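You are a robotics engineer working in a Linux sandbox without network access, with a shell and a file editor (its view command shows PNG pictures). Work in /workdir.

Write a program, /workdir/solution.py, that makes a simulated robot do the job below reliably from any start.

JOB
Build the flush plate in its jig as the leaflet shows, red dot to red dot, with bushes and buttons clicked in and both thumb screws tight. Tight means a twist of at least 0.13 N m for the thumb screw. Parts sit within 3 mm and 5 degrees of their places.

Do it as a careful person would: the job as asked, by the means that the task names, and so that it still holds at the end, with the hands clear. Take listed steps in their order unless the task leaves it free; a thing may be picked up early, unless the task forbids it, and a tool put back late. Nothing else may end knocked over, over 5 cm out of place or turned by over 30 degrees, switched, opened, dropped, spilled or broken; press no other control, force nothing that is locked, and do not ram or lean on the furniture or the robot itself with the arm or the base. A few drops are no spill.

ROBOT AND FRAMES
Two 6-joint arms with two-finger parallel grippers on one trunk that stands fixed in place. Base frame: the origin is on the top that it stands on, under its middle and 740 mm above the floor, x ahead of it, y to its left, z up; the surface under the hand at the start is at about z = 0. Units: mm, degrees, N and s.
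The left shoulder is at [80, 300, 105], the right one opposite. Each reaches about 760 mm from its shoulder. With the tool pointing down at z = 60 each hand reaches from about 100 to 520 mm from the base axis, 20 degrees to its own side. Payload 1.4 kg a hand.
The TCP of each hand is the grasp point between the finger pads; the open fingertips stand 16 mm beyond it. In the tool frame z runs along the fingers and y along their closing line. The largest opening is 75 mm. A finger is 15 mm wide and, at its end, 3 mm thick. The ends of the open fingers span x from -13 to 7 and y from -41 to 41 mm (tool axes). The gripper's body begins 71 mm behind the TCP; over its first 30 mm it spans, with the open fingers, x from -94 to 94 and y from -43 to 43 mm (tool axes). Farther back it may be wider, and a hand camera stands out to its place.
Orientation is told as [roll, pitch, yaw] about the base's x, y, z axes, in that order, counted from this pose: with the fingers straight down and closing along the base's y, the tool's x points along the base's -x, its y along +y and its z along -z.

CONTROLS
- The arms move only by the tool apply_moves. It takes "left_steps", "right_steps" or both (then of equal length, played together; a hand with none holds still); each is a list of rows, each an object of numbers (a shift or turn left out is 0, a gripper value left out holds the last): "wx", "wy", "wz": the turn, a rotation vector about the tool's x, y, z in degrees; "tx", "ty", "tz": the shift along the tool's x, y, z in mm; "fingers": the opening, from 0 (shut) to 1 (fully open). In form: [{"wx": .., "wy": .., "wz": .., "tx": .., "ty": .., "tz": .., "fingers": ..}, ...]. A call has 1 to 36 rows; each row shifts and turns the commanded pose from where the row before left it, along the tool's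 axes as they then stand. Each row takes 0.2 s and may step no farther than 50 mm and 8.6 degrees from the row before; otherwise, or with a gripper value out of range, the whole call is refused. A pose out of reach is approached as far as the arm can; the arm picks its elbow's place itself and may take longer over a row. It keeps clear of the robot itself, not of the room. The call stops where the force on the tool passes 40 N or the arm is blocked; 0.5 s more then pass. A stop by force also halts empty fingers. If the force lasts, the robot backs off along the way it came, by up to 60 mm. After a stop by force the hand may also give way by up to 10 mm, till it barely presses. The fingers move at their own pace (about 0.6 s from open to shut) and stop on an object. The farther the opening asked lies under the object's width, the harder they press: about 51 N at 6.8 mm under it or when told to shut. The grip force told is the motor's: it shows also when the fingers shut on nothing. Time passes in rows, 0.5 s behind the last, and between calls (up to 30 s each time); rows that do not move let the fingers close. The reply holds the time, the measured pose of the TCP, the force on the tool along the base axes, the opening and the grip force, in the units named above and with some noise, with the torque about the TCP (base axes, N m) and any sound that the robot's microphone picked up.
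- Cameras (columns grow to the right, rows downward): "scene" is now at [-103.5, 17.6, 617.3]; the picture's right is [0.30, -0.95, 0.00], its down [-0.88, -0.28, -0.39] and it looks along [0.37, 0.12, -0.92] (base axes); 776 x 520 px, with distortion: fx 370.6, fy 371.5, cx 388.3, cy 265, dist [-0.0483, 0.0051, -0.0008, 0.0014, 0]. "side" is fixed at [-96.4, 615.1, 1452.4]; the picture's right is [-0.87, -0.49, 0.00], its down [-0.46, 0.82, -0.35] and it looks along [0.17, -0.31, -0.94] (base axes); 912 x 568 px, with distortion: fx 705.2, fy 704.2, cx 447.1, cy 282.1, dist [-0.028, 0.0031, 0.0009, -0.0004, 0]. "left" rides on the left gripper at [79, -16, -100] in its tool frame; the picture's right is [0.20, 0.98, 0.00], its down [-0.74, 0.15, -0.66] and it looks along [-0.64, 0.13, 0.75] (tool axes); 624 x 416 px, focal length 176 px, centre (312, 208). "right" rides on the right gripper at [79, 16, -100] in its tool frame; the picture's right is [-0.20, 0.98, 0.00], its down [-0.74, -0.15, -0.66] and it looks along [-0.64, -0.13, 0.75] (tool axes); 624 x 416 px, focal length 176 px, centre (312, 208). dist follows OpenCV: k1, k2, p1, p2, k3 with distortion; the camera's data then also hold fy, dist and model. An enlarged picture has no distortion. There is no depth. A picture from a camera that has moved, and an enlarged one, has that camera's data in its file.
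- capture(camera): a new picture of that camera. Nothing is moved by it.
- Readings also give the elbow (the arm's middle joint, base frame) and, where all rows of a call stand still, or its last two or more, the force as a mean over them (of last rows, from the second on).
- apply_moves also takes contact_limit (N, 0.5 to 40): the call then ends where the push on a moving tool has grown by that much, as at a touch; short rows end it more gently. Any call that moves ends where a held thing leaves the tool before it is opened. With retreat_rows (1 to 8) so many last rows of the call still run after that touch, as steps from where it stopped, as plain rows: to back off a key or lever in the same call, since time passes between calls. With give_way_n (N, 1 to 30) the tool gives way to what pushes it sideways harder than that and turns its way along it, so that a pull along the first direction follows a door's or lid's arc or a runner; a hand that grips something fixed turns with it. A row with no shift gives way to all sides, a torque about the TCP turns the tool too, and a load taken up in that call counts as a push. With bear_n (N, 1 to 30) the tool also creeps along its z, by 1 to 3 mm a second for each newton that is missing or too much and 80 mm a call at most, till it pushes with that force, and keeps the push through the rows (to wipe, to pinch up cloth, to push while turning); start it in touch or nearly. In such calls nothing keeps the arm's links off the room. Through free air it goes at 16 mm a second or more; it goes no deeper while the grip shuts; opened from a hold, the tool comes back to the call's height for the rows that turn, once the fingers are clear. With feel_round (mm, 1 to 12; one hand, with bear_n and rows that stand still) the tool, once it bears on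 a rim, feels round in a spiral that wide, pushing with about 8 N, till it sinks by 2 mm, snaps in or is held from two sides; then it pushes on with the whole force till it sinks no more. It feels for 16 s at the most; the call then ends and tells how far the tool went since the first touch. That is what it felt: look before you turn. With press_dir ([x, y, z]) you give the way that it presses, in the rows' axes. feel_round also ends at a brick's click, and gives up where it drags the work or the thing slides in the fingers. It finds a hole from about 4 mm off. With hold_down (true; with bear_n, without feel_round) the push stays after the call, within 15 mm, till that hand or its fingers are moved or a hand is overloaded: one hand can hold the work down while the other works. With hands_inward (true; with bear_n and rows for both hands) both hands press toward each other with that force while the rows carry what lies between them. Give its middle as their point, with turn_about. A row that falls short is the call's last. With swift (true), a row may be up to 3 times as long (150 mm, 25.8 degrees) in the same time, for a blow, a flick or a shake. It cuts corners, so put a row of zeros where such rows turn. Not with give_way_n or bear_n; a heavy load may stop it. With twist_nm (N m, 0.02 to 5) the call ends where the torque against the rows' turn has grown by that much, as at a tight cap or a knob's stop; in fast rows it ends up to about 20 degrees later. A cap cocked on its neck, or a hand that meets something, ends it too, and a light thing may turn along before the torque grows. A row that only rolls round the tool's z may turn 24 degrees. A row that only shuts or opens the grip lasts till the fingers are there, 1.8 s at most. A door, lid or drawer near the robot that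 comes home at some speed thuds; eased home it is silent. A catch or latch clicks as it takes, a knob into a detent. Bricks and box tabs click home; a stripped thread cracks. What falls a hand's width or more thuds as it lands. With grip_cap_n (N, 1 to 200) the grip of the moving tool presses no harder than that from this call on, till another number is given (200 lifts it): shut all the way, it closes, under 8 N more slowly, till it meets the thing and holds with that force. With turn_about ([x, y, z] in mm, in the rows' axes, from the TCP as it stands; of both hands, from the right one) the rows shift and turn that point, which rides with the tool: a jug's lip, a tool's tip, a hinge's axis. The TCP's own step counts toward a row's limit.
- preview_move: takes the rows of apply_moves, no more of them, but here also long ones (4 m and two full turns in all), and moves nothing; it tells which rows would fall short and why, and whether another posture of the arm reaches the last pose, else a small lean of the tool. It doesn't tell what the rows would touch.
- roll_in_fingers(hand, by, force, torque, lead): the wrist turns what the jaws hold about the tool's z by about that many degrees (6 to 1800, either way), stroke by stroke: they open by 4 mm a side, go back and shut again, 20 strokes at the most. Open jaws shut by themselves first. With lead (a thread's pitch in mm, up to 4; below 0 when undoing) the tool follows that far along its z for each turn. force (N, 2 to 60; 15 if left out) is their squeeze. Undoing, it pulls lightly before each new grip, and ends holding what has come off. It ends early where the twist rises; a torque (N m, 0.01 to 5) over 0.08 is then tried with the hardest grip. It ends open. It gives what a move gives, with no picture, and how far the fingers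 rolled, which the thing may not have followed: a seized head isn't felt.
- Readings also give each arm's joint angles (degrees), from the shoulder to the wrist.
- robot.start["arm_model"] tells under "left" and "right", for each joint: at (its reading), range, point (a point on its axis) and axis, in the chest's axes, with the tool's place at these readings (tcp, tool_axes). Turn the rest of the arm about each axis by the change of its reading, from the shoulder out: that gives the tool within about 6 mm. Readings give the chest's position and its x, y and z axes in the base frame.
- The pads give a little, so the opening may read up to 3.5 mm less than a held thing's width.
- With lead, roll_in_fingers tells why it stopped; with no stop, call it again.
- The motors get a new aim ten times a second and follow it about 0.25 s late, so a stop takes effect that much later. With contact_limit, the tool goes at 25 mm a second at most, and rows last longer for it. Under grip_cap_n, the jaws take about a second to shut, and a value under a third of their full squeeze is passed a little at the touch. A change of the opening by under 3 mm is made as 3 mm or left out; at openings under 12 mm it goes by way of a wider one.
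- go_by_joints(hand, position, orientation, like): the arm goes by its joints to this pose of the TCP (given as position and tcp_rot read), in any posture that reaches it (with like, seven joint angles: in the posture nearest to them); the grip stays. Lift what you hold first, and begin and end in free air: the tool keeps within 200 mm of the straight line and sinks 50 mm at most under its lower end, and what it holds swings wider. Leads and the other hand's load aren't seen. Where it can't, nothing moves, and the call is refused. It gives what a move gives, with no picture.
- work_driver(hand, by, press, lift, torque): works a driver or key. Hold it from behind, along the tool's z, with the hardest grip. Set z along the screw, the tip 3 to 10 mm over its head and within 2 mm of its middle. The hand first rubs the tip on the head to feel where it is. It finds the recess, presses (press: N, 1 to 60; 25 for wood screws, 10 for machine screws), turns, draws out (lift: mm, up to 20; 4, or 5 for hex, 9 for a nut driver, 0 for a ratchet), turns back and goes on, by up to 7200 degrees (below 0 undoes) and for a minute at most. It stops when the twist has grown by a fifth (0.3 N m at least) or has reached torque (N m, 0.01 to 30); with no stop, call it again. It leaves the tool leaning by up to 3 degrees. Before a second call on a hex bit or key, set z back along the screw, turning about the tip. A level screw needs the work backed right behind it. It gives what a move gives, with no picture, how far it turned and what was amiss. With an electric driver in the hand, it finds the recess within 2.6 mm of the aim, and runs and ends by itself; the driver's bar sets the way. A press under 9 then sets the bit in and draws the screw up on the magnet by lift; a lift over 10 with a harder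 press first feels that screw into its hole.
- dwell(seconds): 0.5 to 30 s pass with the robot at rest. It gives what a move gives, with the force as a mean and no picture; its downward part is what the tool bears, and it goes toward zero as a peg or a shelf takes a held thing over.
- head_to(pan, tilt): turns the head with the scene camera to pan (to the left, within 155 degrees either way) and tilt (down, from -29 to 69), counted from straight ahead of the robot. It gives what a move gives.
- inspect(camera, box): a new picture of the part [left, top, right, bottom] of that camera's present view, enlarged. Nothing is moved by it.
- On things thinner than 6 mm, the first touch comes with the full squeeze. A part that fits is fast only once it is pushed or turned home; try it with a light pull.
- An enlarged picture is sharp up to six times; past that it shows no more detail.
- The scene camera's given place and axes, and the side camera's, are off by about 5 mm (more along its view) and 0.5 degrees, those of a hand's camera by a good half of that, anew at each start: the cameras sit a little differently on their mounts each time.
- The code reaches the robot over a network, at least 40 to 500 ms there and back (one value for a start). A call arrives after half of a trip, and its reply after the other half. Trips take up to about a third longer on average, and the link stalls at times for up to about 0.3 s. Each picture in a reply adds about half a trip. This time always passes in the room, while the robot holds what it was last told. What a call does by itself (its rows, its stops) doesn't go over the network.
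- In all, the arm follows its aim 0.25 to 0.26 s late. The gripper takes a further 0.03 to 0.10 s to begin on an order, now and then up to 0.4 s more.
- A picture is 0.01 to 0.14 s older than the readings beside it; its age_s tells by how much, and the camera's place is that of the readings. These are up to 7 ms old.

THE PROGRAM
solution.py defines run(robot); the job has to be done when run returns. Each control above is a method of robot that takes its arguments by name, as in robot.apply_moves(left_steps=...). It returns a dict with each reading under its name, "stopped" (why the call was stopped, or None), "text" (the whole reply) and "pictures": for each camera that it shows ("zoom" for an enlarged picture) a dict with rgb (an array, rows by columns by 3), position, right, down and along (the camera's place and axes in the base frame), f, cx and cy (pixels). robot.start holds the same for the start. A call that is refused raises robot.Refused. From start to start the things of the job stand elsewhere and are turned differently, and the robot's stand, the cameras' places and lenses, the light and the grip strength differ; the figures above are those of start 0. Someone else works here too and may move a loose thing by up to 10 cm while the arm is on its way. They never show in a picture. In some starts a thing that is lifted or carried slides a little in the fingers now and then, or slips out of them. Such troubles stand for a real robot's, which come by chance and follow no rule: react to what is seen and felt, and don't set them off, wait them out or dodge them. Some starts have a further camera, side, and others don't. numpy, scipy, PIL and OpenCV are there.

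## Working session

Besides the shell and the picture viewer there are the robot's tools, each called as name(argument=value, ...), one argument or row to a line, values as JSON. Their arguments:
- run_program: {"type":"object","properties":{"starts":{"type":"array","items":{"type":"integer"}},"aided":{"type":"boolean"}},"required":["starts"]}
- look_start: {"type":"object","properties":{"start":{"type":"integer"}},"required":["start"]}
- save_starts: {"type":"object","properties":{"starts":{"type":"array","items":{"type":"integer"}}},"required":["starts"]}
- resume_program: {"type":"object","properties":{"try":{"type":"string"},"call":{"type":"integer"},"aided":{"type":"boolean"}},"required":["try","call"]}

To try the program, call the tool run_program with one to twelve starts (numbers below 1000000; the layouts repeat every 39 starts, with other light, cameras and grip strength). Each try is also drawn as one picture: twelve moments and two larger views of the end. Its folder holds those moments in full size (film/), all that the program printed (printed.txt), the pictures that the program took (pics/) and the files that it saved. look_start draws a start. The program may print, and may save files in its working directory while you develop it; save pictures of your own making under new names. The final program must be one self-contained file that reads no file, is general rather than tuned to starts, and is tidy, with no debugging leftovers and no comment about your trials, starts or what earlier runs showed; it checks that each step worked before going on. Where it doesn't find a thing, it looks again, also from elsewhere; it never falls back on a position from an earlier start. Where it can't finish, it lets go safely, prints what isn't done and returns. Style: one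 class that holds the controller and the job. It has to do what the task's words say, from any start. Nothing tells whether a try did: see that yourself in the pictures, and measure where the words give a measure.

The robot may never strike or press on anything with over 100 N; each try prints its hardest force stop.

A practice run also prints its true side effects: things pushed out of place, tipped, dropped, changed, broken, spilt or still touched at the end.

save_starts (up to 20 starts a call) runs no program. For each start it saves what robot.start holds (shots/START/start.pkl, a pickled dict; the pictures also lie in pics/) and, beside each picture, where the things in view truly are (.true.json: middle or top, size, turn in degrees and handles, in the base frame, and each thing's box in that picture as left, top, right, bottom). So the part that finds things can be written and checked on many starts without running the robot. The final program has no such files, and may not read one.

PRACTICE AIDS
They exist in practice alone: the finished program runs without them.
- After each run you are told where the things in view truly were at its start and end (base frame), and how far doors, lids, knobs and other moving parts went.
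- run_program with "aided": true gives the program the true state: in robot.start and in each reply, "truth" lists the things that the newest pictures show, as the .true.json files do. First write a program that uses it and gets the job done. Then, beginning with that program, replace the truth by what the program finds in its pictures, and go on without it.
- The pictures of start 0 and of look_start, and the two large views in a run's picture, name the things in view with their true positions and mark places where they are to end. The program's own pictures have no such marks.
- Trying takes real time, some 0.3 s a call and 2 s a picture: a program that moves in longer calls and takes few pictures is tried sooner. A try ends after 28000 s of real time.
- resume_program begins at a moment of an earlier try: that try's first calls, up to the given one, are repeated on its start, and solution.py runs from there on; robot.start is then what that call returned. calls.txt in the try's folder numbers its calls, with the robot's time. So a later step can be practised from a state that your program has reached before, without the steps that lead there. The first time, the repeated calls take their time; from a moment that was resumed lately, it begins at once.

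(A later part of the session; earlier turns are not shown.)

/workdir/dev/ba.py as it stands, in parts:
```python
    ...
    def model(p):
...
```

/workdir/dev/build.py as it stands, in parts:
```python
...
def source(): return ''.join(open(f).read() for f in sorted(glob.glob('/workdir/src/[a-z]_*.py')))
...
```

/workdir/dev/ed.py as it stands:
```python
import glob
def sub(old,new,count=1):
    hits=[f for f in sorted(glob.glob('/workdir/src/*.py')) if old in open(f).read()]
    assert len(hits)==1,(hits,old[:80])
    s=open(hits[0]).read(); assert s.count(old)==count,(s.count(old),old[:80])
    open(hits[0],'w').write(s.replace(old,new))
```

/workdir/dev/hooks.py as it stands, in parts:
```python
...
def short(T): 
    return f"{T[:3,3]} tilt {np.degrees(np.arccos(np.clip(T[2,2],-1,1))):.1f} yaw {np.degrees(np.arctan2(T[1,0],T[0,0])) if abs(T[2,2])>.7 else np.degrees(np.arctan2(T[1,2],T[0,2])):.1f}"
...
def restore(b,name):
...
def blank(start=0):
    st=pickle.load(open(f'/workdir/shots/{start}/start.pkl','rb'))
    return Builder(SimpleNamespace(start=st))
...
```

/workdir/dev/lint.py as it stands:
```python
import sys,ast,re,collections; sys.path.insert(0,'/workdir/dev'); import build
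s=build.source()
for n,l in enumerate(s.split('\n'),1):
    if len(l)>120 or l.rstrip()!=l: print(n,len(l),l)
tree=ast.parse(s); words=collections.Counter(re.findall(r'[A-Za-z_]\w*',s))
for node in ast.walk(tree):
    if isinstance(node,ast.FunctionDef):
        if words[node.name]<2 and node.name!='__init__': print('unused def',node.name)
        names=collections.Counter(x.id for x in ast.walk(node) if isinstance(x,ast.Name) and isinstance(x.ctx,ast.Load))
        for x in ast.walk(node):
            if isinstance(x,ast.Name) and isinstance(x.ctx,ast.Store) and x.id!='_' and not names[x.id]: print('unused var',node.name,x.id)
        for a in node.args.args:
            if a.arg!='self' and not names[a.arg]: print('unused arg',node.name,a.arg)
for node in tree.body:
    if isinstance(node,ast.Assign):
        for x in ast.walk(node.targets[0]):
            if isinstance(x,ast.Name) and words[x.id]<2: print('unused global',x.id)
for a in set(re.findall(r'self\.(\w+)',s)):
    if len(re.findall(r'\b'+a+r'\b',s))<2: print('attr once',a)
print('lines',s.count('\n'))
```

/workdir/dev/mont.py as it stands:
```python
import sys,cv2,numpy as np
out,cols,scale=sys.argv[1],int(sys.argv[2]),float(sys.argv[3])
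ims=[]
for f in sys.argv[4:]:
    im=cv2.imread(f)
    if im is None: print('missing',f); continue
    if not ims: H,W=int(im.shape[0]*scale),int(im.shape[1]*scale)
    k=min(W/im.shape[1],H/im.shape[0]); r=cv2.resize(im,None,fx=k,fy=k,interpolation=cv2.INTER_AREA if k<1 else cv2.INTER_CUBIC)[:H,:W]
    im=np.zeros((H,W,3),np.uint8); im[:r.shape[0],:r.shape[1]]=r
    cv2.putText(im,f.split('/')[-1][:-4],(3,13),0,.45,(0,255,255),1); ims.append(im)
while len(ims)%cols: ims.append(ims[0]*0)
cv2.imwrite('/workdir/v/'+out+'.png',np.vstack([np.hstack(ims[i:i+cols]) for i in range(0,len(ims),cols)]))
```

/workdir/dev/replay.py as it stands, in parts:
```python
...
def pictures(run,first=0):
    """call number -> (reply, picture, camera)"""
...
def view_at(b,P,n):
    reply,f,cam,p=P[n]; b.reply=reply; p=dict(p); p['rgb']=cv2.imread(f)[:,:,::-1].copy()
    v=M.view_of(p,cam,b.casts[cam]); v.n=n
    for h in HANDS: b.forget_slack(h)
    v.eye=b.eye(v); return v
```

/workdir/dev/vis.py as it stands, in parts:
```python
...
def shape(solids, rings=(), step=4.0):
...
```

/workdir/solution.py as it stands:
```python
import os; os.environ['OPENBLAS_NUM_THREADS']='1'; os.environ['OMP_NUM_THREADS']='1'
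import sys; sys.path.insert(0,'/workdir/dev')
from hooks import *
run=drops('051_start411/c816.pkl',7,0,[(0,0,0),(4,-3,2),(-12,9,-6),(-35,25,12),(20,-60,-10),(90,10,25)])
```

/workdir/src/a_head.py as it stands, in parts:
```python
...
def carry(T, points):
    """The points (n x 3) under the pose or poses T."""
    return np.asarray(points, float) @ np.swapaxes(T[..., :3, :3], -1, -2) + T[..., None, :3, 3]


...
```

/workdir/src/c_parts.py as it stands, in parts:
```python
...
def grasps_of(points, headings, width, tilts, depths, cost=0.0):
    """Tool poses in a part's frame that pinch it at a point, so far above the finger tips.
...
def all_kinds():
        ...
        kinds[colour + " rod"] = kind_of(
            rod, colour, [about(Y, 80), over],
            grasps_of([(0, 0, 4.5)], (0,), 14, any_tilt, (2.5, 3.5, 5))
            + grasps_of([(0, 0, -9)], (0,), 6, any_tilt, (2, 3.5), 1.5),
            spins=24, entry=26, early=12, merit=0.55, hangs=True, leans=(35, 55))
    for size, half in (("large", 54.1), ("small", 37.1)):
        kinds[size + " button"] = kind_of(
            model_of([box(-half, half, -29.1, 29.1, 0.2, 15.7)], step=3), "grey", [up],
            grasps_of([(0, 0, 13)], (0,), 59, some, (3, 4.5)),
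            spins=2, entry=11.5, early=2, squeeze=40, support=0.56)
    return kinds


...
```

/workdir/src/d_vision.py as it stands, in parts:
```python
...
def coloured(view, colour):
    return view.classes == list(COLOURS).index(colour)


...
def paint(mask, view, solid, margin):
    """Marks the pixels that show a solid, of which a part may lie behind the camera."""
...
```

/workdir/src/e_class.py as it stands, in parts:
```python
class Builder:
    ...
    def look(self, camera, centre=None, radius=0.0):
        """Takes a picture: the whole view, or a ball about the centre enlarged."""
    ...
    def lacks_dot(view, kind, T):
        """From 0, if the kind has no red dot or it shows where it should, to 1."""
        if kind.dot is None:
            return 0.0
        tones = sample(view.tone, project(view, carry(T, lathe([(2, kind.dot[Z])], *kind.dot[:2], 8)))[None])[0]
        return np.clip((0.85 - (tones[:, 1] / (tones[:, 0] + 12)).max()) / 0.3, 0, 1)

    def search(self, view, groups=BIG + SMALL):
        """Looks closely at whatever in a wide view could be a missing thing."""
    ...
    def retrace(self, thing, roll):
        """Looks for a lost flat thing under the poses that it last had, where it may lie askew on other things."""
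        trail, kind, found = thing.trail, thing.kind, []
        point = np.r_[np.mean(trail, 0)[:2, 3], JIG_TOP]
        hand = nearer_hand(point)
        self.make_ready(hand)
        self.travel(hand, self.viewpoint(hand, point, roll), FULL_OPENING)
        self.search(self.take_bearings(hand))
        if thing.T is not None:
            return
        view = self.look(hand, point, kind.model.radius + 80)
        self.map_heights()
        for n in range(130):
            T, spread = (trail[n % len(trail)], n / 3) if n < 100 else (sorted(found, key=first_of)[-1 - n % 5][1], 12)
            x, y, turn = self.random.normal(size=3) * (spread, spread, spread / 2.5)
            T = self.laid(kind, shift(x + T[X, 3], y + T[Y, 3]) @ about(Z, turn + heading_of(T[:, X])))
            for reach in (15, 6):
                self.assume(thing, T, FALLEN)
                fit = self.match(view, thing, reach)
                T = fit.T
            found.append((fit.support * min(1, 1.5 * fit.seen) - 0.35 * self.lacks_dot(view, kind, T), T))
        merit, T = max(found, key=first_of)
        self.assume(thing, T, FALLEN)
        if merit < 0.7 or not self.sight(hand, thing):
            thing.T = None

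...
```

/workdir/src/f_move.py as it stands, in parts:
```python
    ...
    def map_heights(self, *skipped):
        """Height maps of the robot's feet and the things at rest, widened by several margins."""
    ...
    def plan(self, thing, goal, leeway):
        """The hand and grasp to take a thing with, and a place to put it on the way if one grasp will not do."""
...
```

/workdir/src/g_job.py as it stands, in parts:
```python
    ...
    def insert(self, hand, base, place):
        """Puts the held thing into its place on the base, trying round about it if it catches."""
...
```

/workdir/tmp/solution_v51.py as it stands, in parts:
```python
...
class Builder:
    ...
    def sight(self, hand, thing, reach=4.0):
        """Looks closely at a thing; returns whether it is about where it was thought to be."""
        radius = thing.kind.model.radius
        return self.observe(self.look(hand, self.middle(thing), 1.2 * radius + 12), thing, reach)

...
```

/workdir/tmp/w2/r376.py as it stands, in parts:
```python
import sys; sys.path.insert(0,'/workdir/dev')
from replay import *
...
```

resume_program(
  try="051_start411",
  call=816,
  aided=true,
)

```text
start 411: the program ran to its end; ended at 2443 s after 348 calls; force stops 0; side effects: none; picture: runs/054_start411/film.png
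truly, at the start (base frame, mm): back frame middle [161.0, 555.0, 16.0], turned 36.0 degrees; face plate middle [455.0, 654.0, 7.0], turned -108.0 degrees; blue push rod middle [476.0, 171.0, 5.0], turned -151.0 degrees; rocker middle [508.0, -23.0, 5.0], turned 130.0 degrees; green push rod middle [480.0, -129.0, 5.0], turned -30.0 degrees; rocker middle [603.0, -114.0, 5.0], turned -127.0 degrees; spring middle [289.0, 60.0, 45.0], turned -90.0 degrees; spring middle [289.0, 20.0, 45.0], turned -90.0 degrees; spring middle [289.0, -20.0, 45.0], turned -90.0 degrees; spring middle [289.0, -60.0, 45.0], turned -90.0 degrees; guide bush middle [459.0, 327.0, 9.0], turned -44.0 degrees; thumb screw middle [195.0, -104.0, 11.0], turned 123.0 degrees; large button middle [414.0, -9.0, 8.0], turned 93.0 degrees; guide bush middle [474.0, 287.0, 9.0], turned 165.0 degrees; thumb screw middle [358.0, -192.0, 11.0], turned -47.0 degrees; small button middle [109.0, 118.0, 8.0], turned -164.0 degrees
truly, at the end (base frame, mm): back frame middle [296.0, 280.0, 34.0], turned -90.0 degrees; face plate middle [296.0, 280.0, 41.0], turned -90.0 degrees; rocker middle [297.0, 208.0, 46.0], turned -92.0 degrees; green push rod middle [295.0, 218.0, 24.0], turned 133.0 degrees; spring middle [277.0, 294.0, 38.0], turned -45.0 degrees; spring middle [277.0, 240.0, 37.0], turned -60.0 degrees; spring middle [313.0, 240.0, 37.0], turned -14.0 degrees; thumb screw middle [296.0, 166.0, 45.0], turned 166.0 degrees; large button middle [297.0, 323.0, 54.0], turned 90.0 degrees; guide bush middle [296.0, 218.0, 23.0], turned 165.0 degrees; thumb screw middle [296.0, 394.0, 45.0], turned 89.0 degrees; small button middle [109.0, 118.0, 8.0], turned -164.0 degrees; parts board middle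 [265.0, -40.0, 20.0], turned -90.0 degrees
KeyError('gave up')
cpu 852 calls 1164
```

```bash
cd /workdir; cp tmp/solution_v49.py solution.py; grep "DROP\|FOUND\|RETRACE\|SETBACK\|PLAN\|SHOVE\|DONE\|SINK\|CRASH\|  best" runs/054_start411/log.txt | cut -c1-200
```

```text
[ 816 1229.9] PLAN large button [414.6  -8.7  -0.2] tilt 0.3 yaw 92.8 left cost 1.7 rise 6 w 59 q [-41.  45.  65.  60. -11. -45.] tilt 15 
[ 828 1245.3] DROP 0 0 0 [297.1 323.7  73.8] tilt 0.2 yaw 89.6
[ 835 1253.0] RETRACE large button 0 [293.5 322.4  74.2] tilt 0.4 yaw 89.8 1
[ 839 1257.3]   best [0.76, 0.76, 0.76, 0.76, 0.76, 0.76]
[ 839 1257.3] RETRACED [293.3 322.8  45. ] tilt 14.2 yaw 92.0 8s
[ 839 1257.3] FOUND [295.3 322.6  52.7] [293.3 322.8  45. ] tilt 14.2 yaw 92.0 truth [(array([295., 322.,  54.]), 15)]
[ 839 1257.3] SETBACK drop : no grasp takes the large button to its place
[ 843 1298.4] RETRACE large button 0 [293.3 322.8  45. ] tilt 14.2 yaw 92.0 1
[ 847 1300.1]   best [0.77, 0.77, 0.77, 0.77, 0.79, 0.8]
[ 847 1300.1] RETRACED [239.3 309.7  27.9] tilt 11.8 yaw 89.7 8s
[ 847 1300.1] PLAN large button [239.3 309.7  27.9] tilt 11.8 yaw 89.7 left cost 2.6 rise 6 w 59 q [ 21. -29. 144.  55.  -5.  69.] tilt 12 
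[ 850 1311.9] RETRACE large button 0 [239.3 309.7  27.9] tilt 11.8 yaw 89.7 1
[ 854 1316.1]   best [0.75, 0.75, 0.76, 0.77, 0.77, 0.77]
[ 854 1316.1] RETRACED [238.1 285.3  27.6] tilt 0.8 yaw 89.9 8s
[ 854 1316.1] SHOVE large button [238.1 285.3  27.6] tilt 0.8 yaw 89.9 left cost 3.6 q [  6. -22. 142.  62.  -0. -66.] tilt 0 [196.5 356.2  43.3] -> [208.5 335.4  43.3]
[ 867 1360.6] SHOVED None
[ 867 1360.6] RETRACE large button 0 [236.7 285.1  29.1] tilt 1.1 yaw 89.7 1
[ 871 1364.0]   best [0.76, 0.77, 0.78, 0.78, 0.78, 0.82]
[ 871 1364.0] RETRACED [247.9 315.   17. ] tilt 27.0 yaw 89.7 8s
[ 871 1364.0] SHOVE large button [247.9 315.   17. ] tilt 27.0 yaw 89.7 left cost 7.2 q [ 15. -36. 159.  42.  18. -75.] tilt 23 [180.7 427.5  21.5] -> [194.5 407.8  21.5]
[ 883 1422.0] SHOVED None
[ 883 1422.0] RETRACE large button 0 [247.4 314.6  18.2] tilt 26.8 yaw 89.7 1
[ 887 1425.6]   best [0.75, 0.75, 0.75, 0.77, 0.77, 0.78]
[ 887 1425.6] RETRACED [237.6 255.2  29.2] tilt 3.4 yaw 89.1 8s
[ 887 1425.6] SHOVE large button [237.6 255.2  29.2] tilt 3.4 yaw 89.1 left cost 3.6 q [-50. -15. 137.  59.  -1. -70.] tilt 0 [201.8 193.4  42.3] -> [213.8 214.1  42.3]
[ 890 1458.2] SHOVED None
[ 890 1458.2] RETRACE large button 0 [237.6 255.2  29.2] tilt 3.4 yaw 89.1 1
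[ 894 1463.0]   best [0.74, 0.74, 0.74, 0.74, 0.74, 0.76]
[ 894 1463.0] RETRACED [236.3 280.5  30.8] tilt 0.3 yaw 89.7 9s
[ 894 1463.0] PLAN large button [236.3 280.5  30.8] tilt 0.3 yaw 89.7 left cost 5.1 rise 20 w 59 q [-20. -16. 135.  62.  -1. -70.] tilt 0 
[ 897 1475.0] RETRACE large button 0 [236.3 280.5  30.8] tilt 0.3 yaw 89.7 1
[ 901 1479.2]   best [0.75, 0.75, 0.75, 0.76, 0.76, 0.79]
[ 901 1479.2] RETRACED [237.2 253.2  29.1] tilt 0.5 yaw 89.8 8s
[ 901 1479.2] SHOVE large button [237.2 253.2  29.1] tilt 0.5 yaw 89.8 left cost 3.7 q [-51. -15. 136.  59.  -1. -69.] tilt 0 [201.5 191.1  45.3] -> [213.5 211.8  45.3]
[ 904 1516.7] SHOVED None
[ 904 1516.7] RETRACE large button 0 [237.2 253.2  29.1] tilt 0.5 yaw 89.8 1
[ 908 1521.6]   best [0.73, 0.73, 0.73, 0.73, 0.74, 0.74]
[ 908 1521.6] RETRACED [237.2 252.9  31.3] tilt 14.1 yaw 89.6 9s
[ 908 1521.6] PLAN large button [237.2 252.9  31.3] tilt 14.1 yaw 89.6 left cost 4.0 rise 13 w 59 q [ -9. -35. 146.  58.   9.  99.] tilt 16 
[ 911 1534.8] RETRACE large button 0 [237.2 252.9  31.3] tilt 14.1 yaw 89.6 1
[ 915 1539.6]   best [0.73, 0.73, 0.73, 0.73, 0.73, 0.74]
[ 915 1539.6] RETRACED [181.2 266.2  13.2] tilt 14.2 yaw 89.9 9s
[ 915 1539.6] PLAN large button [181.2 266.2  13.2] tilt 14.2 yaw 89.9 left cost 12.5 rise 6 w 59 q [-60. -13. 145.  61.  22. -25.] tilt 26 
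[ 923 1558.4] RETRACE large button 0 [181.7 266.2  12.7] tilt 13.3 yaw 90.0 1
[ 937 1584.0]   best [0.71, 0.71, 0.71, 0.74, 0.74, 0.74]
[ 937 1584.0] RETRACED [227.7 243.   40.9] tilt 26.1 yaw 89.6 16s
[ 937 1584.0] SHOVE large button [227.7 243.   40.9] tilt 26.1 yaw 89.6 left cost 2.6 q [ -8.  11. 113.  75.   7. -21.] tilt 20 [252.9 310.1  66.5] -> [215.8 246.1  66.5]
[ 940 1596.7] SHOVED None
[ 940 1596.7] RETRACE large button 0 [227.7 243.   40.9] tilt 26.1 yaw 89.6 1
[ 944 1599.2]   best [0.83, 0.83, 0.83, 0.84, 0.84, 0.85]
[ 944 1599.2] RETRACED [246.1 247.1  13.5] tilt 19.5 yaw 89.8 8s
[ 944 1599.2] SHOVE large button [246.1 247.1  13.5] tilt 19.5 yaw 89.8 left cost 7.2 q [ -9. -29. 153.  48. -19.  41.] tilt 21 [173.8 199.2  21.2] -> [194.6 211.2  21.2]
[ 957 1656.9] SHOVED None
[ 957 1656.9] RETRACE large button 0 [246.5 246.9  14.1] tilt 19.7 yaw 89.8 1
[ 961 1660.4]   best [0.75, 0.75, 0.76, 0.77, 0.77, 0.77]
[ 961 1660.4] RETRACED [267.7 202.5  41.4] tilt 3.0 yaw 90.9 8s
[ 961 1660.4] PLAN large button [267.7 202.5  41.4] tilt 3.0 yaw 90.9 left cost 2.0 rise 11 w 59 q [-36.  -2. 120.  62.   3. -53.] tilt 3 
[ 970 1680.7] SETBACK drop : the fingers have not got hold of the large button
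[ 975 1684.6] RETRACE large button 0 [270.1 202.5  39.2] tilt 2.6 yaw 90.5 1
[ 979 1688.2]   best [0.8, 0.84, 0.84, 0.84, 0.84, 0.85]
[ 979 1688.2] RETRACED [245.  223.4  18.1] tilt 20.5 yaw 89.8 9s
[ 979 1688.2] SHOVE large button [245.  223.4  18.1] tilt 20.5 yaw 89.8 left cost 6.5 q [-26. -17. 142.  55.  -0.  26.] tilt 0 [175.2 222.7  24.3] -> [199.2 222.6  24.3]
[ 982 1724.3] SHOVED [247.4 221.5  12.8] tilt 21.9 yaw 89.8
[ 982 1724.3] SHOVE large button [247.4 221.5  12.8] tilt 21.9 yaw 89.8 left cost 7.2 q [-20. -28. 154.  43. -17.  53.] tilt 21 [172.7 170.8  20.2] -> [193.5 182.7  20.2]
[ 985 1757.0] SHOVED None
[ 985 1757.0] RETRACE large button 0 [247.4 221.5  12.8] tilt 21.9 yaw 89.8 1
[ 989 1760.8]   best [0.74, 0.74, 0.74, 0.74, 0.74, 0.74]
[ 989 1760.8] RETRACED [266.7 203.5  40.7] tilt 4.8 yaw 91.4 7s
[ 989 1760.8] PLAN large button [266.7 203.5  40.7] tilt 4.8 yaw 91.4 left cost 2.0 rise 11 w 59 q [-11. -16. 133.  59.  -4. 103.] tilt 6 
[ 992 1772.6] RETRACE large button 0 [266.7 203.5  40.7] tilt 4.8 yaw 91.4 1
[ 996 1778.5]   best [0.74, 0.74, 0.74, 0.74, 0.76, 0.76]
[ 996 1778.5] RETRACED [266.8 203.3  40.7] tilt 5.0 yaw 91.6 10s
[ 996 1778.5] PLAN large button [266.8 203.3  40.7] tilt 5.0 yaw 91.6 left cost 2.0 rise 11 w 59 q [-12. -16. 133.  59.  -3. 103.] tilt 6 
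[ 999 1792.9] SHOVE large button [271.1 200.4  34.4] tilt 4.6 yaw 90.4 right cost 7.1 q [ 43.  53.  68.  70.  57. -92.] tilt 56 [280.2 125.4  66.8] -> [265.9 156.2  66.8]
[1003 1831.1] SHOVED None
[1003 1831.1] RETRACE large button 0 [271.1 200.4  34.4] tilt 4.6 yaw 90.4 1
[1008 1844.9]   best [0.74, 0.74, 0.74, 0.74, 0.74, 0.74]
[1008 1844.9] RETRACED [234.2 192.7  35.2] tilt 0.6 yaw 90.1 9s
[1008 1844.9] SHOVE large button [234.2 192.7  35.2] tilt 0.6 yaw 90.1 left cost 3.2 q [ 10. -34. 146.  62. -35. -78.] tilt 36 [207.2 265.4  52.3] -> [215.4 242.8  52.3]
[1011 1874.5] SHOVED None
[1011 1874.5] RETRACE large button 0 [234.2 192.7  35.2] tilt 0.6 yaw 90.1 1
[1015 1878.5]   best [0.69, 0.69, 0.74, 0.74, 0.74, 0.74]
[1015 1878.5] RETRACED [232.4 192.8  37.4] tilt 1.1 yaw 90.2 8s
[1015 1878.5] SHOVE large button [232.4 192.8  37.4] tilt 1.1 yaw 90.2 left cost 3.2 q [  2. -39. 147.  60. -27. -64.] tilt 30 [198.8 263.4  54.5] -> [217.4 223.5  54.5]
[1018 1906.5] SHOVED None
[1018 1906.5] RETRACE large button 0 [232.4 192.8  37.4] tilt 1.1 yaw 90.2 1
[1022 1910.0]   best [0.7, 0.73, 0.74, 0.74, 0.74, 0.74]
[1022 1910.0] RETRACED [232.7 193.3  37.9] tilt 1.0 yaw 90.1 8s
[1022 1910.0] SHOVE large button [232.7 193.3  37.9] tilt 1.0 yaw 90.1 left cost 3.2 q [  3. -31. 143.  62. -29. -77.] tilt 30 [212.9 265.2  54.5] -> [221.7 232.4  54.5]
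[1025 1937.1] SHOVED None
[1025 1937.1] RETRACE large button 0 [232.7 193.3  37.9] tilt 1.0 yaw 90.1 1
[1029 1941.1]   best [0.74, 0.74, 0.74, 0.74, 0.74, 0.74]
[1029 1941.1] RETRACED [232.2 193.3  37.7] tilt 1.1 yaw 90.2 8s
[1029 1941.1] SHOVE large button [232.2 193.3  37.7] tilt 1.1 yaw 90.2 left cost 3.2 q [  3. -31. 143.  62. -29. -77.] tilt 30 [212.4 265.2  54.5] -> [221.1 232.4  54.5]
[1032 1967.9] SHOVED None
[1032 1967.9] RETRACE large button 0 [232.2 193.3  37.7] tilt 1.1 yaw 90.2 1
[1036 1971.9]   best [0.67, 0.67, 0.69, 0.74, 0.74, 0.74]
[1036 1971.9] RETRACED [232.6 192.8  37.2] tilt 1.0 yaw 90.1 8s
[1036 1971.9] SHOVE large button [232.6 192.8  37.2] tilt 1.0 yaw 90.1 left cost 3.2 q [ 11. -35. 146.  62. -35. -79.] tilt 36 [205.4 265.7  53.3] -> [213.6 243.2  53.3]
[1039 2000.6] SHOVED None
[1039 2000.6] RETRACE large button 0 [232.6 192.8  37.2] tilt 1.0 yaw 90.1 1
[1043 2004.6]   best [0.74, 0.74, 0.74, 0.74, 0.74, 0.74]
[1043 2004.6] RETRACED [232.6 192.6  37.2] tilt 1.1 yaw 90.2 8s
[1043 2004.6] SHOVE large button [232.6 192.6  37.2] tilt 1.1 yaw 90.2 left cost 3.2 q [ 11. -35. 146.  62. -35. -79.] tilt 36 [205.4 265.5  53.3] -> [213.6 242.9  53.3]
[1046 2031.4] SHOVED None
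[1046 2031.4] RETRACE large button 0 [232.6 192.6  37.2] tilt 1.1 yaw 90.2 1
[1050 2035.4]   best [0.74, 0.74, 0.74, 0.74, 0.74, 0.74]
[1050 2035.4] RETRACED [232.2 193.5  37.5] tilt 1.0 yaw 90.2 8s
[1050 2035.4] SHOVE large button [232.2 193.5  37.5] tilt 1.0 yaw 90.2 left cost 3.2 q [  2. -39. 147.  60. -27. -64.] tilt 30 [198.6 264.1  54.5] -> [217.1 224.2  54.5]
[1053 2062.6] SHOVED None
[1053 2062.6] SETBACK drop : the large button cannot be got hold of
[1057 2066.6] RETRACE large button 0 [232.2 193.5  37.5] tilt 1.0 yaw 90.2 1
[1061 2070.0]   best [0.73, 0.74, 0.74, 0.74, 0.74, 0.74]
[1061 2070.0] RETRACED [232.5 193.   37.4] tilt 0.9 yaw 90.1 8s
[1061 2070.0] SHOVE large button [232.5 193.   37.4] tilt 0.9 yaw 90.1 left cost 3.2 q [ 11. -35. 146.  63. -35. -79.] tilt 36 [205.3 265.9  54.3] -> [213.5 243.3  54.3]
[1064 2098.4] SHOVED None
[1064 2098.4] RETRACE large button 0 [232.5 193.   37.4] tilt 0.9 yaw 90.1 1
[1068 2102.4]   best [0.7, 0.74, 0.74, 0.74, 0.74, 0.74]
[1068 2102.4] RETRACED [232.5 192.8  37.2] tilt 1.2 yaw 90.3 8s
[1068 2102.4] SHOVE large button [232.5 192.8  37.2] tilt 1.2 yaw 90.3 left cost 3.2 q [ 11. -35. 146.  62. -35. -79.] tilt 36 [205.3 265.7  53.3] -> [213.5 243.1  53.3]
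[1071 2131.1] SHOVED None
[1071 2131.1] RETRACE large button 0 [232.5 192.8  37.2] tilt 1.2 yaw 90.3 1
[1075 2135.1]   best [0.74, 0.74, 0.74, 0.74, 0.74, 0.74]
[1075 2135.1] RETRACED [232.5 193.   37.4] tilt 1.0 yaw 90.2 8s
[1075 2135.1] SHOVE large button [232.5 193.   37.4] tilt 1.0 yaw 90.2 left cost 3.2 q [  3. -31. 143.  62. -29. -77.] tilt 30 [212.6 265.   54.5] -> [221.4 232.1  54.5]
[1078 2162.3] SHOVED None
[1078 2162.3] RETRACE large button 0 [232.5 193.   37.4] tilt 1.0 yaw 90.2 1
[1082 2166.3]   best [0.74, 0.74, 0.74, 0.74, 0.74, 0.74]
[1082 2166.3] RETRACED [232.  193.3  37.9] tilt 0.9 yaw 90.1 7s
[1082 2166.3] SHOVE large button [232.  193.3  37.9] tilt 0.9 yaw 90.1 left cost 3.2 q [  3. -31. 143.  62. -29. -77.] tilt 30 [212.2 265.3  54.5] -> [221.  232.4  54.5]
[1085 2191.9] SHOVED None
[1085 2191.9] RETRACE large button 0 [232.  193.3  37.9] tilt 0.9 yaw 90.1 1
[1089 2195.9]   best [0.74, 0.74, 0.74, 0.74, 0.74, 0.75]
[1089 2195.9] RETRACED [267.6 202.4  39.7] tilt 5.3 yaw 91.7 8s
[1089 2195.9] SHOVE large button [267.6 202.4  39.7] tilt 5.3 yaw 91.7 left cost 3.7 q [ -6.  -8. 125.  49. -16. -31.] tilt 21 [305.9 252.4  65.2] -> [226.1 157.5  65.2]
[1092 2217.0] SHOVED None
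[1092 2217.0] RETRACE large button 0 [267.6 202.4  39.7] tilt 5.3 yaw 91.7 1
[1096 2219.8]   best [0.72, 0.74, 0.74, 0.74, 0.74, 0.74]
[1096 2219.8] RETRACED [267.5 203.3  40.6] tilt 4.9 yaw 91.5 9s
[1096 2219.8] SHOVE large button [267.5 203.3  40.6] tilt 4.9 yaw 91.5 left cost 3.7 q [ -5.  -8. 125.  50. -16. -32.] tilt 21 [305.5 253.5  65.7] -> [225.7 158.6  65.7]
[1099 2241.7] SHOVED None
[1099 2241.7] RETRACE large button 0 [267.5 203.3  40.6] tilt 4.9 yaw 91.5 1
[1103 2244.5]   best [0.7, 0.7, 0.74, 0.74, 0.74, 0.75]
[1103 2244.5] RETRACED [267.1 203.5  40.9] tilt 5.0 yaw 91.6 9s
[1103 2244.5] SHOVE large button [267.1 203.5  40.9] tilt 5.0 yaw 91.6 left cost 3.7 q [ -5.  -8. 125.  50. -16. -32.] tilt 21 [305.5 253.5  65.9] -> [225.7 158.6  65.9]
[1106 2266.4] SHOVED None
[1106 2266.4] RETRACE large button 0 [267.1 203.5  40.9] tilt 5.0 yaw 91.6 1
[1110 2269.2]   best [0.73, 0.78, 0.79, 0.8, 0.84, 0.86]
[1110 2269.2] RETRACED [245.2 247.3  18.3] tilt 21.2 yaw 89.9 8s
[1110 2269.2] SHOVE large button [245.2 247.3  18.3] tilt 21.2 yaw 89.9 left cost 6.9 q [-13. -20. 146.  55. -12.  28.] tilt 12 [167.7 221.2  25.7] -> [190.9 227.4  25.7]
[1123 2327.0] SHOVED None
[1123 2327.0] RETRACE large button 0 [245.2 247.   18.5] tilt 21.2 yaw 90.0 1
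[1127 2330.0]   best [0.74, 0.75, 0.75, 0.75, 0.75, 0.75]
[1127 2330.0] RETRACED [236.5 252.9  32.9] tilt 13.9 yaw 90.1 9s
[1127 2330.0] PLAN large button [236.5 252.9  32.9] tilt 13.9 yaw 90.1 left cost 3.0 rise 11 w 59 q [-35. -27. 142.  54.   8. -56.] tilt 14 
[1130 2342.3] RETRACE large button 0 [236.5 252.9  32.9] tilt 13.9 yaw 90.1 1
[1134 2346.3]   best [0.74, 0.74, 0.74, 0.74, 0.74, 0.75]
[1134 2346.3] RETRACED [235.4 303.9  34.1] tilt 10.8 yaw 90.0 9s
[1134 2346.3] PLAN large button [235.4 303.9  34.1] tilt 10.8 yaw 90.0 left cost 6.2 rise 11 w 59 q [ 20. -30. 143.  58.  -3.  71.] tilt 11 
[1137 2359.3] RETRACE large button 0 [235.4 303.9  34.1] tilt 10.8 yaw 90.0 1
[1141 2363.6]   best [0.75, 0.75, 0.75, 0.75, 0.75, 0.75]
[1141 2363.6] RETRACED [237.6 276.1  29.8] tilt 12.2 yaw 90.1 8s
[1141 2363.6] PLAN large button [237.6 276.1  29.8] tilt 12.2 yaw 90.1 left cost 5.3 rise 15 w 59 q [ -9. -35. 145.  56. -13. -81.] tilt 19 
[1144 2375.6] RETRACE large button 0 [237.6 276.1  29.8] tilt 12.2 yaw 90.1 1
[1148 2380.0]   best [0.78, 0.8, 0.81, 0.81, 0.81, 0.82]
[1148 2380.0] RETRACED [246.3 240.2  10.1] tilt 17.5 yaw 90.7 8s
[1148 2380.0] SHOVE large button [246.3 240.2  10.1] tilt 17.5 yaw 90.7 left cost 7.2 q [-64.  15. 125.  69.   9. -54.] tilt 31 [183.5 187.8  19.5] -> [197.3 207.5  19.5]
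[1160 2437.8] SHOVED None
[1160 2437.8] SETBACK drop : the large button cannot be got hold of
[1164 2442.8] CRASH Traceback (most recent call last):
```

```bash
cd /workdir && ls runs/054_start411/o | head -14 | tr '\n' ' '; python3 dev/mont.py b054 2 1 runs/054_start411/o/0838.jpg runs/054_start411/o/0839.jpg runs/054_start411/o/0847.jpg runs/054_start411/o/0944.jpg 2>&1 | tail -1
```

```text
0818.jpg 0819.jpg 0823.jpg 0827.jpg 0835.jpg 0837.jpg 0839.jpg 0843.jpg 0845.jpg 0847.jpg 0849.jpg 0850.jpg 0852.jpg 0854.jpg missing runs/054_start411/o/0838.jpg
```

View /workdir/v/b054.png

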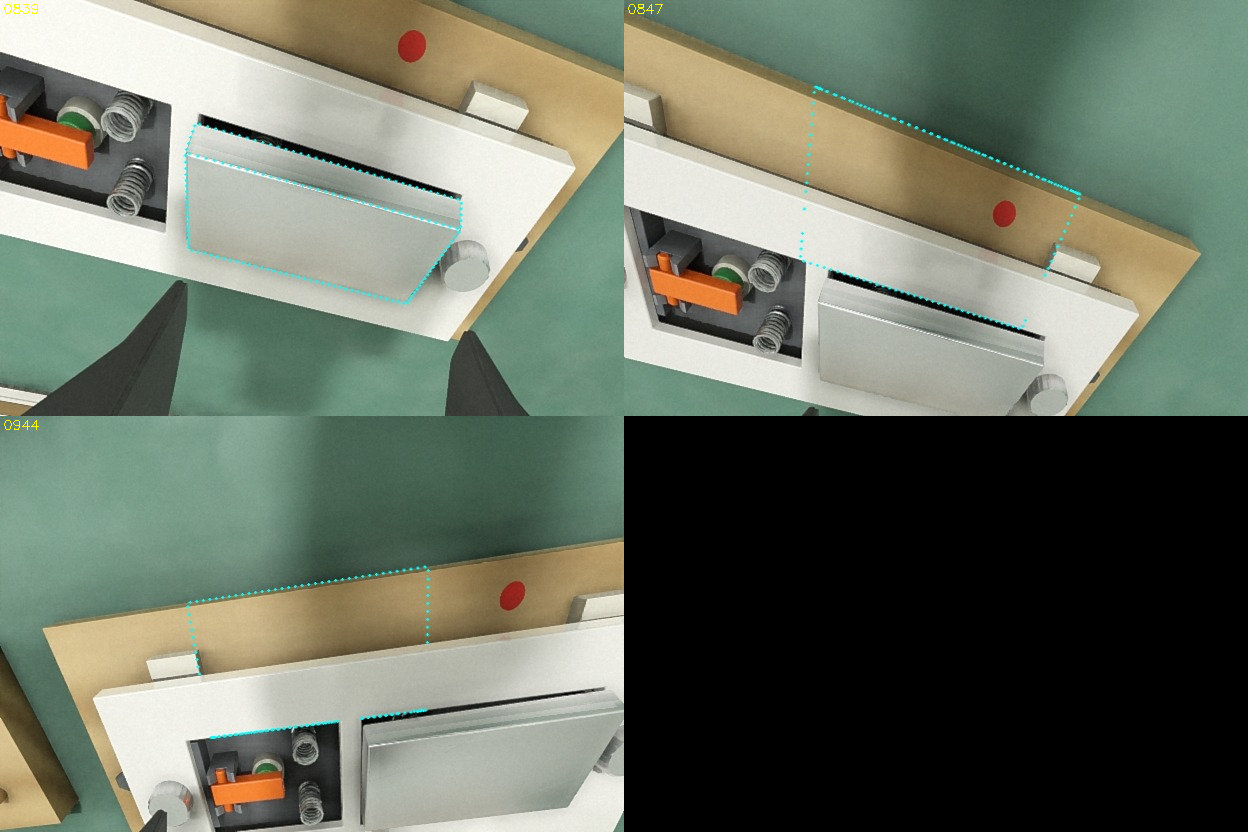

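```bash
cd /workdir && cat > tmp/w/e5.py <<'EOF'
import sys; sys.path.insert(0,'/workdir/dev')
from ed import sub
sub('''            found.append((fit.support * min(1, 1.5 * fit.seen) - 0.35 * self.lacks_dot(view, kind, T), T))
''','''            shape = np.zeros(stained.shape, np.uint8)
            for solid in kind.model.solids:
                paint(shape, view, carry(T, solid), 0)
            flaws = (stained * shape).sum() / (shape.sum() + 1) + 0.35 * self.lacks_dot(view, kind, T)
            found.append((fit.support * min(1, 1.2 * fit.seen) - flaws, T))
''')
sub('''        view = self.look(hand, point, kind.model.radius + 80)
        self.map_heights()
''','''        view = self.look(hand, point, kind.model.radius + 80)
        stained = ~coloured(view, kind.colour)
        self.map_heights()
''')
sub('''            grasps_of([(0, 0, 13)], (0,), 59, some, (3, 4.5)),
''','''            grasps_of([(0, 0, 13)], (0,), 59, some, (3, 4.5)) + grasps_of([(0, 0, 15.5)], (0,), 59, some, (2.5,), 8),
''')
EOF
python3 tmp/w/e5.py; python3 dev/lint.py; cd tmp/w; cat > m3.py <<'EOF'
from r376 import *
import re
run,first=sys.argv[1],int(sys.argv[2]); P=pictures(run,first)
L=open(f'/workdir/runs/{run}/log.txt').read()
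for n in map(int,sys.argv[3:]):
    b=blank(0); restore(b,f'/workdir/runs/{run}/r{n}.pkl'); CUR[0]=b
    m=re.search(r'\[ *%d .*RETRACE (frame|plate|large button) '%n,L); thing=b.first(m[1])
    end=int(re.search(r'\[ *(\d+) .*RETRACED',L[m.end():])[1]); ks=[k for k in sorted(P) if n<k<=end]
    wide=[k for k in ks if 'zoom' not in P[k][1]][0]; zoom=ks[-2] if 'RETRACED None' not in re.search(r'.*RETRACED.*',L[m.end():])[0] else ks[-1]
    b.make_ready=b.travel=b.search=lambda *a:None; b.viewpoint=lambda *a:None
    b.look=lambda hand,c=None,r=0: view_at(b,P,wide if c is None else zoom); b.sight=lambda *a:True
    merits=[]; fo=M.first_of; M.first_of=lambda e:(merits.append(e[0]),e[0])[1]
    b.retrace(thing,0); M.first_of=fo
    print(run,n,thing.name,'%.2f'%max(merits),short(thing.T) if thing.T is not None else None,flush=True)
    if thing.T is not None and 'button' in thing.name:
        st=b.stages[7][0]
        for lee in (0,1):
            p=b.plan(thing,st.base.T@st.place,lee); print('   plan',lee,p.cost,p.hand,p.grasp[:3,3],p.stop is not None)
EOF
cp m3.py ../w2/; (cd ../w2; (python3 m3.py 052_start411 34 63 86 132 190; python3 m3.py 053_start411 504 592 523) > out.txt 2>&1 &); timeout 200 python3 m3.py 054_start411 816 835 843 940 957 975 989 1106; sleep 45; cat ../w2/out.txt
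```

```text
lines 2156
Traceback (most recent call last):
  File "/workdir/tmp/w2/m3.py", line 13, in <module>
    b.retrace(thing,0); M.first_of=fo
    ~~~~~~~~~^^^^^^^^^
  File "/workdir/dev/hooks.py", line 45, in g
    def g(self,*a,**k): return post(f,self,*a,**k)
                               ~~~~^^^^^^^^^^^^^^^
  File "/workdir/dev/hooks.py", line 172, in _
    log('RETRACE',thing.name,roll,short(thing.trail[0]),len(thing.trail)); dump(self,f"r{N['calls']}.pkl"); N['fits']=[]; t=time.process_time(); f(self,thing,roll)
                                                                           ~~~~^^^^^^^^^^^^^^^^^^^^^^^^^^^
  File "/workdir/dev/hooks.py", line 121, in dump
    def dump(b,name): b.ncalls=N['calls']; _dump(b,name); log('DUMP',name)
                                           ~~~~~^^^^^^^^
  File "/workdir/dev/hooks.py", line 89, in dump
    import gzip; pickle.dump(d,gzip.open(name,'wb',1))
                 ~~~~~~~~~~~^^^^^^^^^^^^^^^^^^^^^^^^^^
_pickle.PicklingError: Can't pickle <function <lambda> at 0x7fea46c823e0>: attribute lookup <lambda> on __main__ failed
Traceback (most recent call last):
  File "/workdir/tmp/w2/m3.py", line 13, in <module>
    b.retrace(thing,0); M.first_of=fo
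    ~~~~~~~~~^^^^^^^^^
  File "/workdir/dev/hooks.py", line 45, in g
    def g(self,*a,**k): return post(f,self,*a,**k)
                               ~~~~^^^^^^^^^^^^^^^
  File "/workdir/dev/hooks.py", line 172, in _
    log('RETRACE',thing.name,roll,short(thing.trail[0]),len(thing.trail)); dump(self,f"r{N['calls']}.pkl"); N['fits']=[]; t=time.process_time(); f(self,thing,roll)
                                                                           ~~~~^^^^^^^^^^^^^^^^^^^^^^^^^^^
  File "/workdir/dev/hooks.py", line 121, in dump
    def dump(b,name): b.ncalls=N['calls']; _dump(b,name); log('DUMP',name)
                                           ~~~~~^^^^^^^^
  File "/workdir/dev/hooks.py", line 89, in dump
    import gzip; pickle.dump(d,gzip.open(name,'wb',1))
                 ~~~~~~~~~~~^^^^^^^^^^^^^^^^^^^^^^^^^^
_pickle.PicklingError: Can't pickle <function <lambda> at 0x7f4cb0f4a3e0>: attribute lookup <lambda> on __main__ failed
Traceback (most recent call last):
  File "/workdir/tmp/w/m3.py", line 13, in <module>
    b.retrace(thing,0); M.first_of=fo
    ~~~~~~~~~^^^^^^^^^
  File "/workdir/dev/hooks.py", line 45, in g
    def g(self,*a,**k): return post(f,self,*a,**k)
                               ~~~~^^^^^^^^^^^^^^^
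  File "/workdir/dev/hooks.py", line 172, in _
    log('RETRACE',thing.name,roll,short(thing.trail[0]),len(thing.trail)); dump(self,f"r{N['calls']}.pkl"); N['fits']=[]; t=time.process_time(); f(self,thing,roll)
                                                                           ~~~~^^^^^^^^^^^^^^^^^^^^^^^^^^^
  File "/workdir/dev/hooks.py", line 121, in dump
    def dump(b,name): b.ncalls=N['calls']; _dump(b,name); log('DUMP',name)
                                           ~~~~~^^^^^^^^
  File "/workdir/dev/hooks.py", line 89, in dump
    import gzip; pickle.dump(d,gzip.open(name,'wb',1))
                 ~~~~~~~~~~~^^^^^^^^^^^^^^^^^^^^^^^^^^
_pickle.PicklingError: Can't pickle <function <lambda> at 0x7fa2eb8ca3e0>: attribute lookup <lambda> on __main__ failed
```

```bash
cd /workdir/tmp/w; sed -i 's/^import re$/import re,hooks; hooks.dump=lambda *a:None/' m3.py; cp m3.py ../w2/; (cd ../w2; python3 m3.py 052_start411 34 63 86 132 190 > out.txt 2>&1 ) & timeout 200 python3 m3.py 054_start411 816 835 843 940 957 975 989 1106;  python3 m3.py 053_start411 504 592 523; wait; cat ../w2/out.txt
```

```text
054_start411 835 large button 0.76 [293.6 322.7  45.4] tilt 14.0 yaw 91.9
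   plan 0 12.349311040836739 left [ 0.5  0.  27.3] False
   plan 1 14.07771831846012 left [-0.5  0.  27.3] False
054_start411 843 large button 0.77 [293.7 322.8  45.2] tilt 14.1 yaw 92.0
   plan 0 13.688390611784223 left [-0.5  0.  27.3] False
   plan 1 14.186799411156976 left [-0.5  0.  27.3] False
054_start411 940 large button 0.66 None
054_start411 957 large button 0.81 [293.4 322.7  43.9] tilt 15.0 yaw 91.2
   plan 0 inf left [-7.6  0.  21.3] False
   plan 1 21.814503939235472 left [-0.5  0.  27.3] False
054_start411 975 large button 0.61 None
053_start411 592 plate 0.82 [366.8 332.5  26.2] tilt 29.2 yaw -86.9
053_start411 523 plate 0.93 [296.4 280.2  32.6] tilt 0.2 yaw -90.2
052_start411 63 frame 0.80 [294.4 281.   17.4] tilt 0.1 yaw -90.1
052_start411 86 frame 0.74 [288.1 273.3  28.2] tilt 7.1 yaw -86.2
052_start411 132 frame 0.49 None
052_start411 190 frame 0.56 None
Traceback (most recent call last):
  File "/workdir/tmp/w/m3.py", line 6, in <module>
    b=blank(0); restore(b,f'/workdir/runs/{run}/r{n}.pkl'); CUR[0]=b
                ~~~~~~~^^^^^^^^^^^^^^^^^^^^^^^^^^^^^^^^^^^
  File "/workdir/dev/hooks.py", line 91, in restore
    import gzip; d=pickle.load(gzip.open(name))
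                               ~~~~~~~~~^^^^^^
    binary_file = GzipFile(filename, gz_mode, compresslevel)
    fileobj = self.myfileobj = builtins.open(filename, mode or 'rb')
                               ~~~~~~~~~~~~~^^^^^^^^^^^^^^^^^^^^^^^^
FileNotFoundError: [Errno 2] No such file or directory: '/workdir/runs/054_start411/r989.pkl'
```

```bash
cd /workdir && python3 - <<'EOF'
import sys; sys.path.insert(0,'/workdir/dev')
from ed import sub
sub("if merit < 0.7 or not self.sight(hand, thing):","if merit < 0.7 - 0.07 * kind.bulky or not self.sight(hand, thing):")
import glob,re,numpy as np,collections
S=collections.defaultdict(list)
for f in glob.glob('runs/04[58]_start*/log.txt')+glob.glob('runs/051_start*/log.txt'):
    if any(k in f for k in('414','406','416')): continue
    L=open(f).read().split('\n')
    for i,l in enumerate(L):
        if ' held ' in l and i>3 and (m:=re.search(r'^\[ *(\d+).*see \w (jig|frame|plate)  \w+ sup ([\d.]+)',L[i-1])) and l.startswith(L[i-1][:6]):
            S['aim '+m[2]].append(float(m[3]))
            for k in range(i-2,i-7,-1):
                if (w:=re.search(r'^\[ *%d .*see \w %s  \w+ sup ([\d.]+)'%(int(m[1])-1,m[2]),L[k])): S['wide '+m[2]].append(float(w[1]))
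for k,v in sorted(S.items()): print(k,len(v),np.percentile(v,[0,1,5,50]).round(2))
EOF
python3 dev/lint.py; python3 -c "import sys;sys.path.insert(0,'dev');import build;open('tmp/solution_v55.py','w').write(build.source())"; diff tmp/solution_v51.py tmp/solution_v55.py | grep '^>' | cut -c1-130 | head -150
```

```text
aim frame 738 [0.37 0.62 0.66 0.77]
aim jig 65 [0.7  0.74 0.84 0.92]
aim plate 279 [0.51 0.53 0.6  0.84]
wide frame 356 [0.5  0.6  0.64 0.79]
wide jig 32 [0.7  0.74 0.85 0.92]
wide plate 127 [0.6  0.7  0.74 0.86]
lines 2156
> from operator import itemgetter
> first_of = itemgetter(0)
> def heading_of(way):
>     return np.degrees(np.arctan2(way[Y], way[X]))
> 
> 
>                            flat=model.radius > 40, bulky=model.radius > 100)
>             grasps_of([(0, 0, 13)], (0,), 59, some, (3, 4.5)) + grasps_of([(0, 0, 15.5)], (0,), 59, some, (2.5,), 8),
> FALLEN = (15, 15, 5, 4, 4, 8)
>         self.things = [SimpleNamespace(name=name, kind=KINDS[name], T=None, hand=None, base=None, built=False, block=n,
>                                        width=0.0, peg=None, trail=[], tried={hand: [] for hand in HANDS})
>         self.amend(fit.gain @ fit.x)
> 
>     def amend(self, change):
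>         """Updates the filter if the picture shows the thing about where it should be; returns whether it does."""
>             return False
>         thing.trail = [self.where(thing)]
>         return True
>     def take_bearings(self, hand, reach=5.0):
>         for thing in self.known():
>             if thing.kind.bulky and self.stays(thing) and norm(self.middle(thing) - view.eye[:3, 3]) < 600:
>                 self.observe(view, thing, reach)
>                 if not self.align(self.look(hand), mark, 0.74 - 0.03 * attempt):
>                 self.search(self.take_bearings(hand, 20), SMALL)
>     def align(self, view, mark, least):
>         """Fits a mark to a view from many first guesses; returns whether the best fit was good enough to learn from."""
>         gain, found = self.match(view, mark).gain, []
>         for x in self.random.normal(size=(30, 6)):
>             for reach in (20, 8):
>                 self.amend(gain @ x)
>                 fit = self.match(view, mark, reach)
>                 self.amend(gain @ -x)
>                 x = x + fit.x
>             found.append((fit.support - 0.004 * x @ x, x))
>         merit, x = max(found, key=first_of)
>         if merit > least:
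>             self.amend(gain @ x)
>         return merit > least and self.observe(view, mark)
> 
>             point = max(suspects, key=first_of)[2]
> 
>     def retrace(self, thing, roll):
>         """Looks for a lost flat thing under the poses that it last had, where it may lie askew on other things."""
>         trail, kind, found = thing.trail, thing.kind, []
>         point = np.r_[np.mean(trail, 0)[:2, 3], JIG_TOP]
>         hand = nearer_hand(point)
>         self.make_ready(hand)
>         self.travel(hand, self.viewpoint(hand, point, roll), FULL_OPENING)
>         self.search(self.take_bearings(hand))
>         if thing.T is not None:
>             return
>         view = self.look(hand, point, kind.model.radius + 80)
>         stained = ~coloured(view, kind.colour)
>         self.map_heights()
>         for n in range(130):
>             T, spread = (trail[n % len(trail)], n / 3) if n < 100 else (sorted(found, key=first_of)[-1 - n % 5][1], 12)
>             x, y, turn = self.random.normal(size=3) * (spread, spread, spread / 2.5)
>             T = self.laid(kind, shift(x + T[X, 3], y + T[Y, 3]) @ about(Z, turn + heading_of(T[:, X])))
>             for reach in (15, 6):
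>                 self.assume(thing, T, FALLEN)
>                 fit = self.match(view, thing, reach)
>                 T = fit.T
>             shape = np.zeros(stained.shape, np.uint8)
>             for solid in kind.model.solids:
>                 paint(shape, view, carry(T, solid), 0)
>             flaws = (stained * shape).sum() / (shape.sum() + 1) + 0.35 * self.lacks_dot(view, kind, T)
>             found.append((fit.support * min(1, 1.2 * fit.seen) - flaws, T))
>         merit, T = max(found, key=first_of)
>         self.assume(thing, T, FALLEN)
>         if merit < 0.7 - 0.07 * kind.bulky or not self.sight(hand, thing):
>             thing.T = None
> 
>     def laid(self, kind, T):
>         """The pose in which a flat thing that sinks from T comes to lie: the one with its middle lowest."""
>         poses = (T @ about(Y, np.arange(-16, 17, 2))[:, None] @ about(X, np.arange(-30, 31, 3))).reshape(-1, 4, 4)
>         gaps = self.headroom(carry(poses, kind.model.edges[::3, :3] * (0.95, 0.9, 1)), 1)
>         return shift(z=-gaps.max()) @ poses[gaps.argmax()]
>         return [place[1:] for place in sorted(places, key=first_of)]
>         # The map would put a tilted flat thing in the way of all its own grasps.
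>         self.map_heights(thing if kind.flat and thing.T[Z, Z] < np.cos(np.radians(1.8)) else None)
>         turns = about(Z, heading_of(self.jig.T[:, X]) + np.arange(0, 360, 5))
>         swing = heading_of(T[:3, 3] - BASE[hand])
>         swing = heading_of(point - BASE[hand])
>         """The rows that go through the postures, and the postures that they ask for.
>         return rows_of([to_twist(step) for step in inv(poses[:-1]) @ poses[1:]]), path + leads + self.error(hand)
>         self.lead[hand] = 0 * DRAG if short else asked[-1] - self.joints(hand)
>         if thing := self.held(hand):
>             reached = norm(asked - self.joints(hand), axis=1).argmin()
>             thing.trail = self.frames(hand, asked[reached::-1][:4])[6] @ thing.T
>             caught = self.joints(hand)
>             if not self.sight(hand, base):
>                 # The part has jammed and lifted its base: both are set down again.
>                 self.follow(hand, [caught], pace=0.2)
>                 return
>         caught, enough = 0, max(early, self.held(hand).kind.early, 1.6) + 2
>             for thing in self.missing(name):
>                 if thing.kind.flat and len(thing.trail) and turn < 3:
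>                     self.retrace(thing, (0, 60, -60)[turn])
>         step.thing, self.reviewed = thing, False
>         step.fast = step.name in CLICKS and self.clicked
```

```bash
cd /workdir && python3 - <<'EOF'
import sys; sys.path.insert(0,'/workdir/dev')
from ed import sub
sub('''                    self.retrace(thing, (0, 60, -60)[turn])
''','''                    with suppress(RuntimeError):
                        self.retrace(thing, (0, 60, -60)[turn])
''')
EOF
python3 dev/lint.py; python3 -c "import sys;sys.path.insert(0,'dev');import build;open('solution.py','w').write(build.source())"; cp solution.py tmp/solution_v55.py; python3 -c "import solution"
```

```text
lines 2157
```

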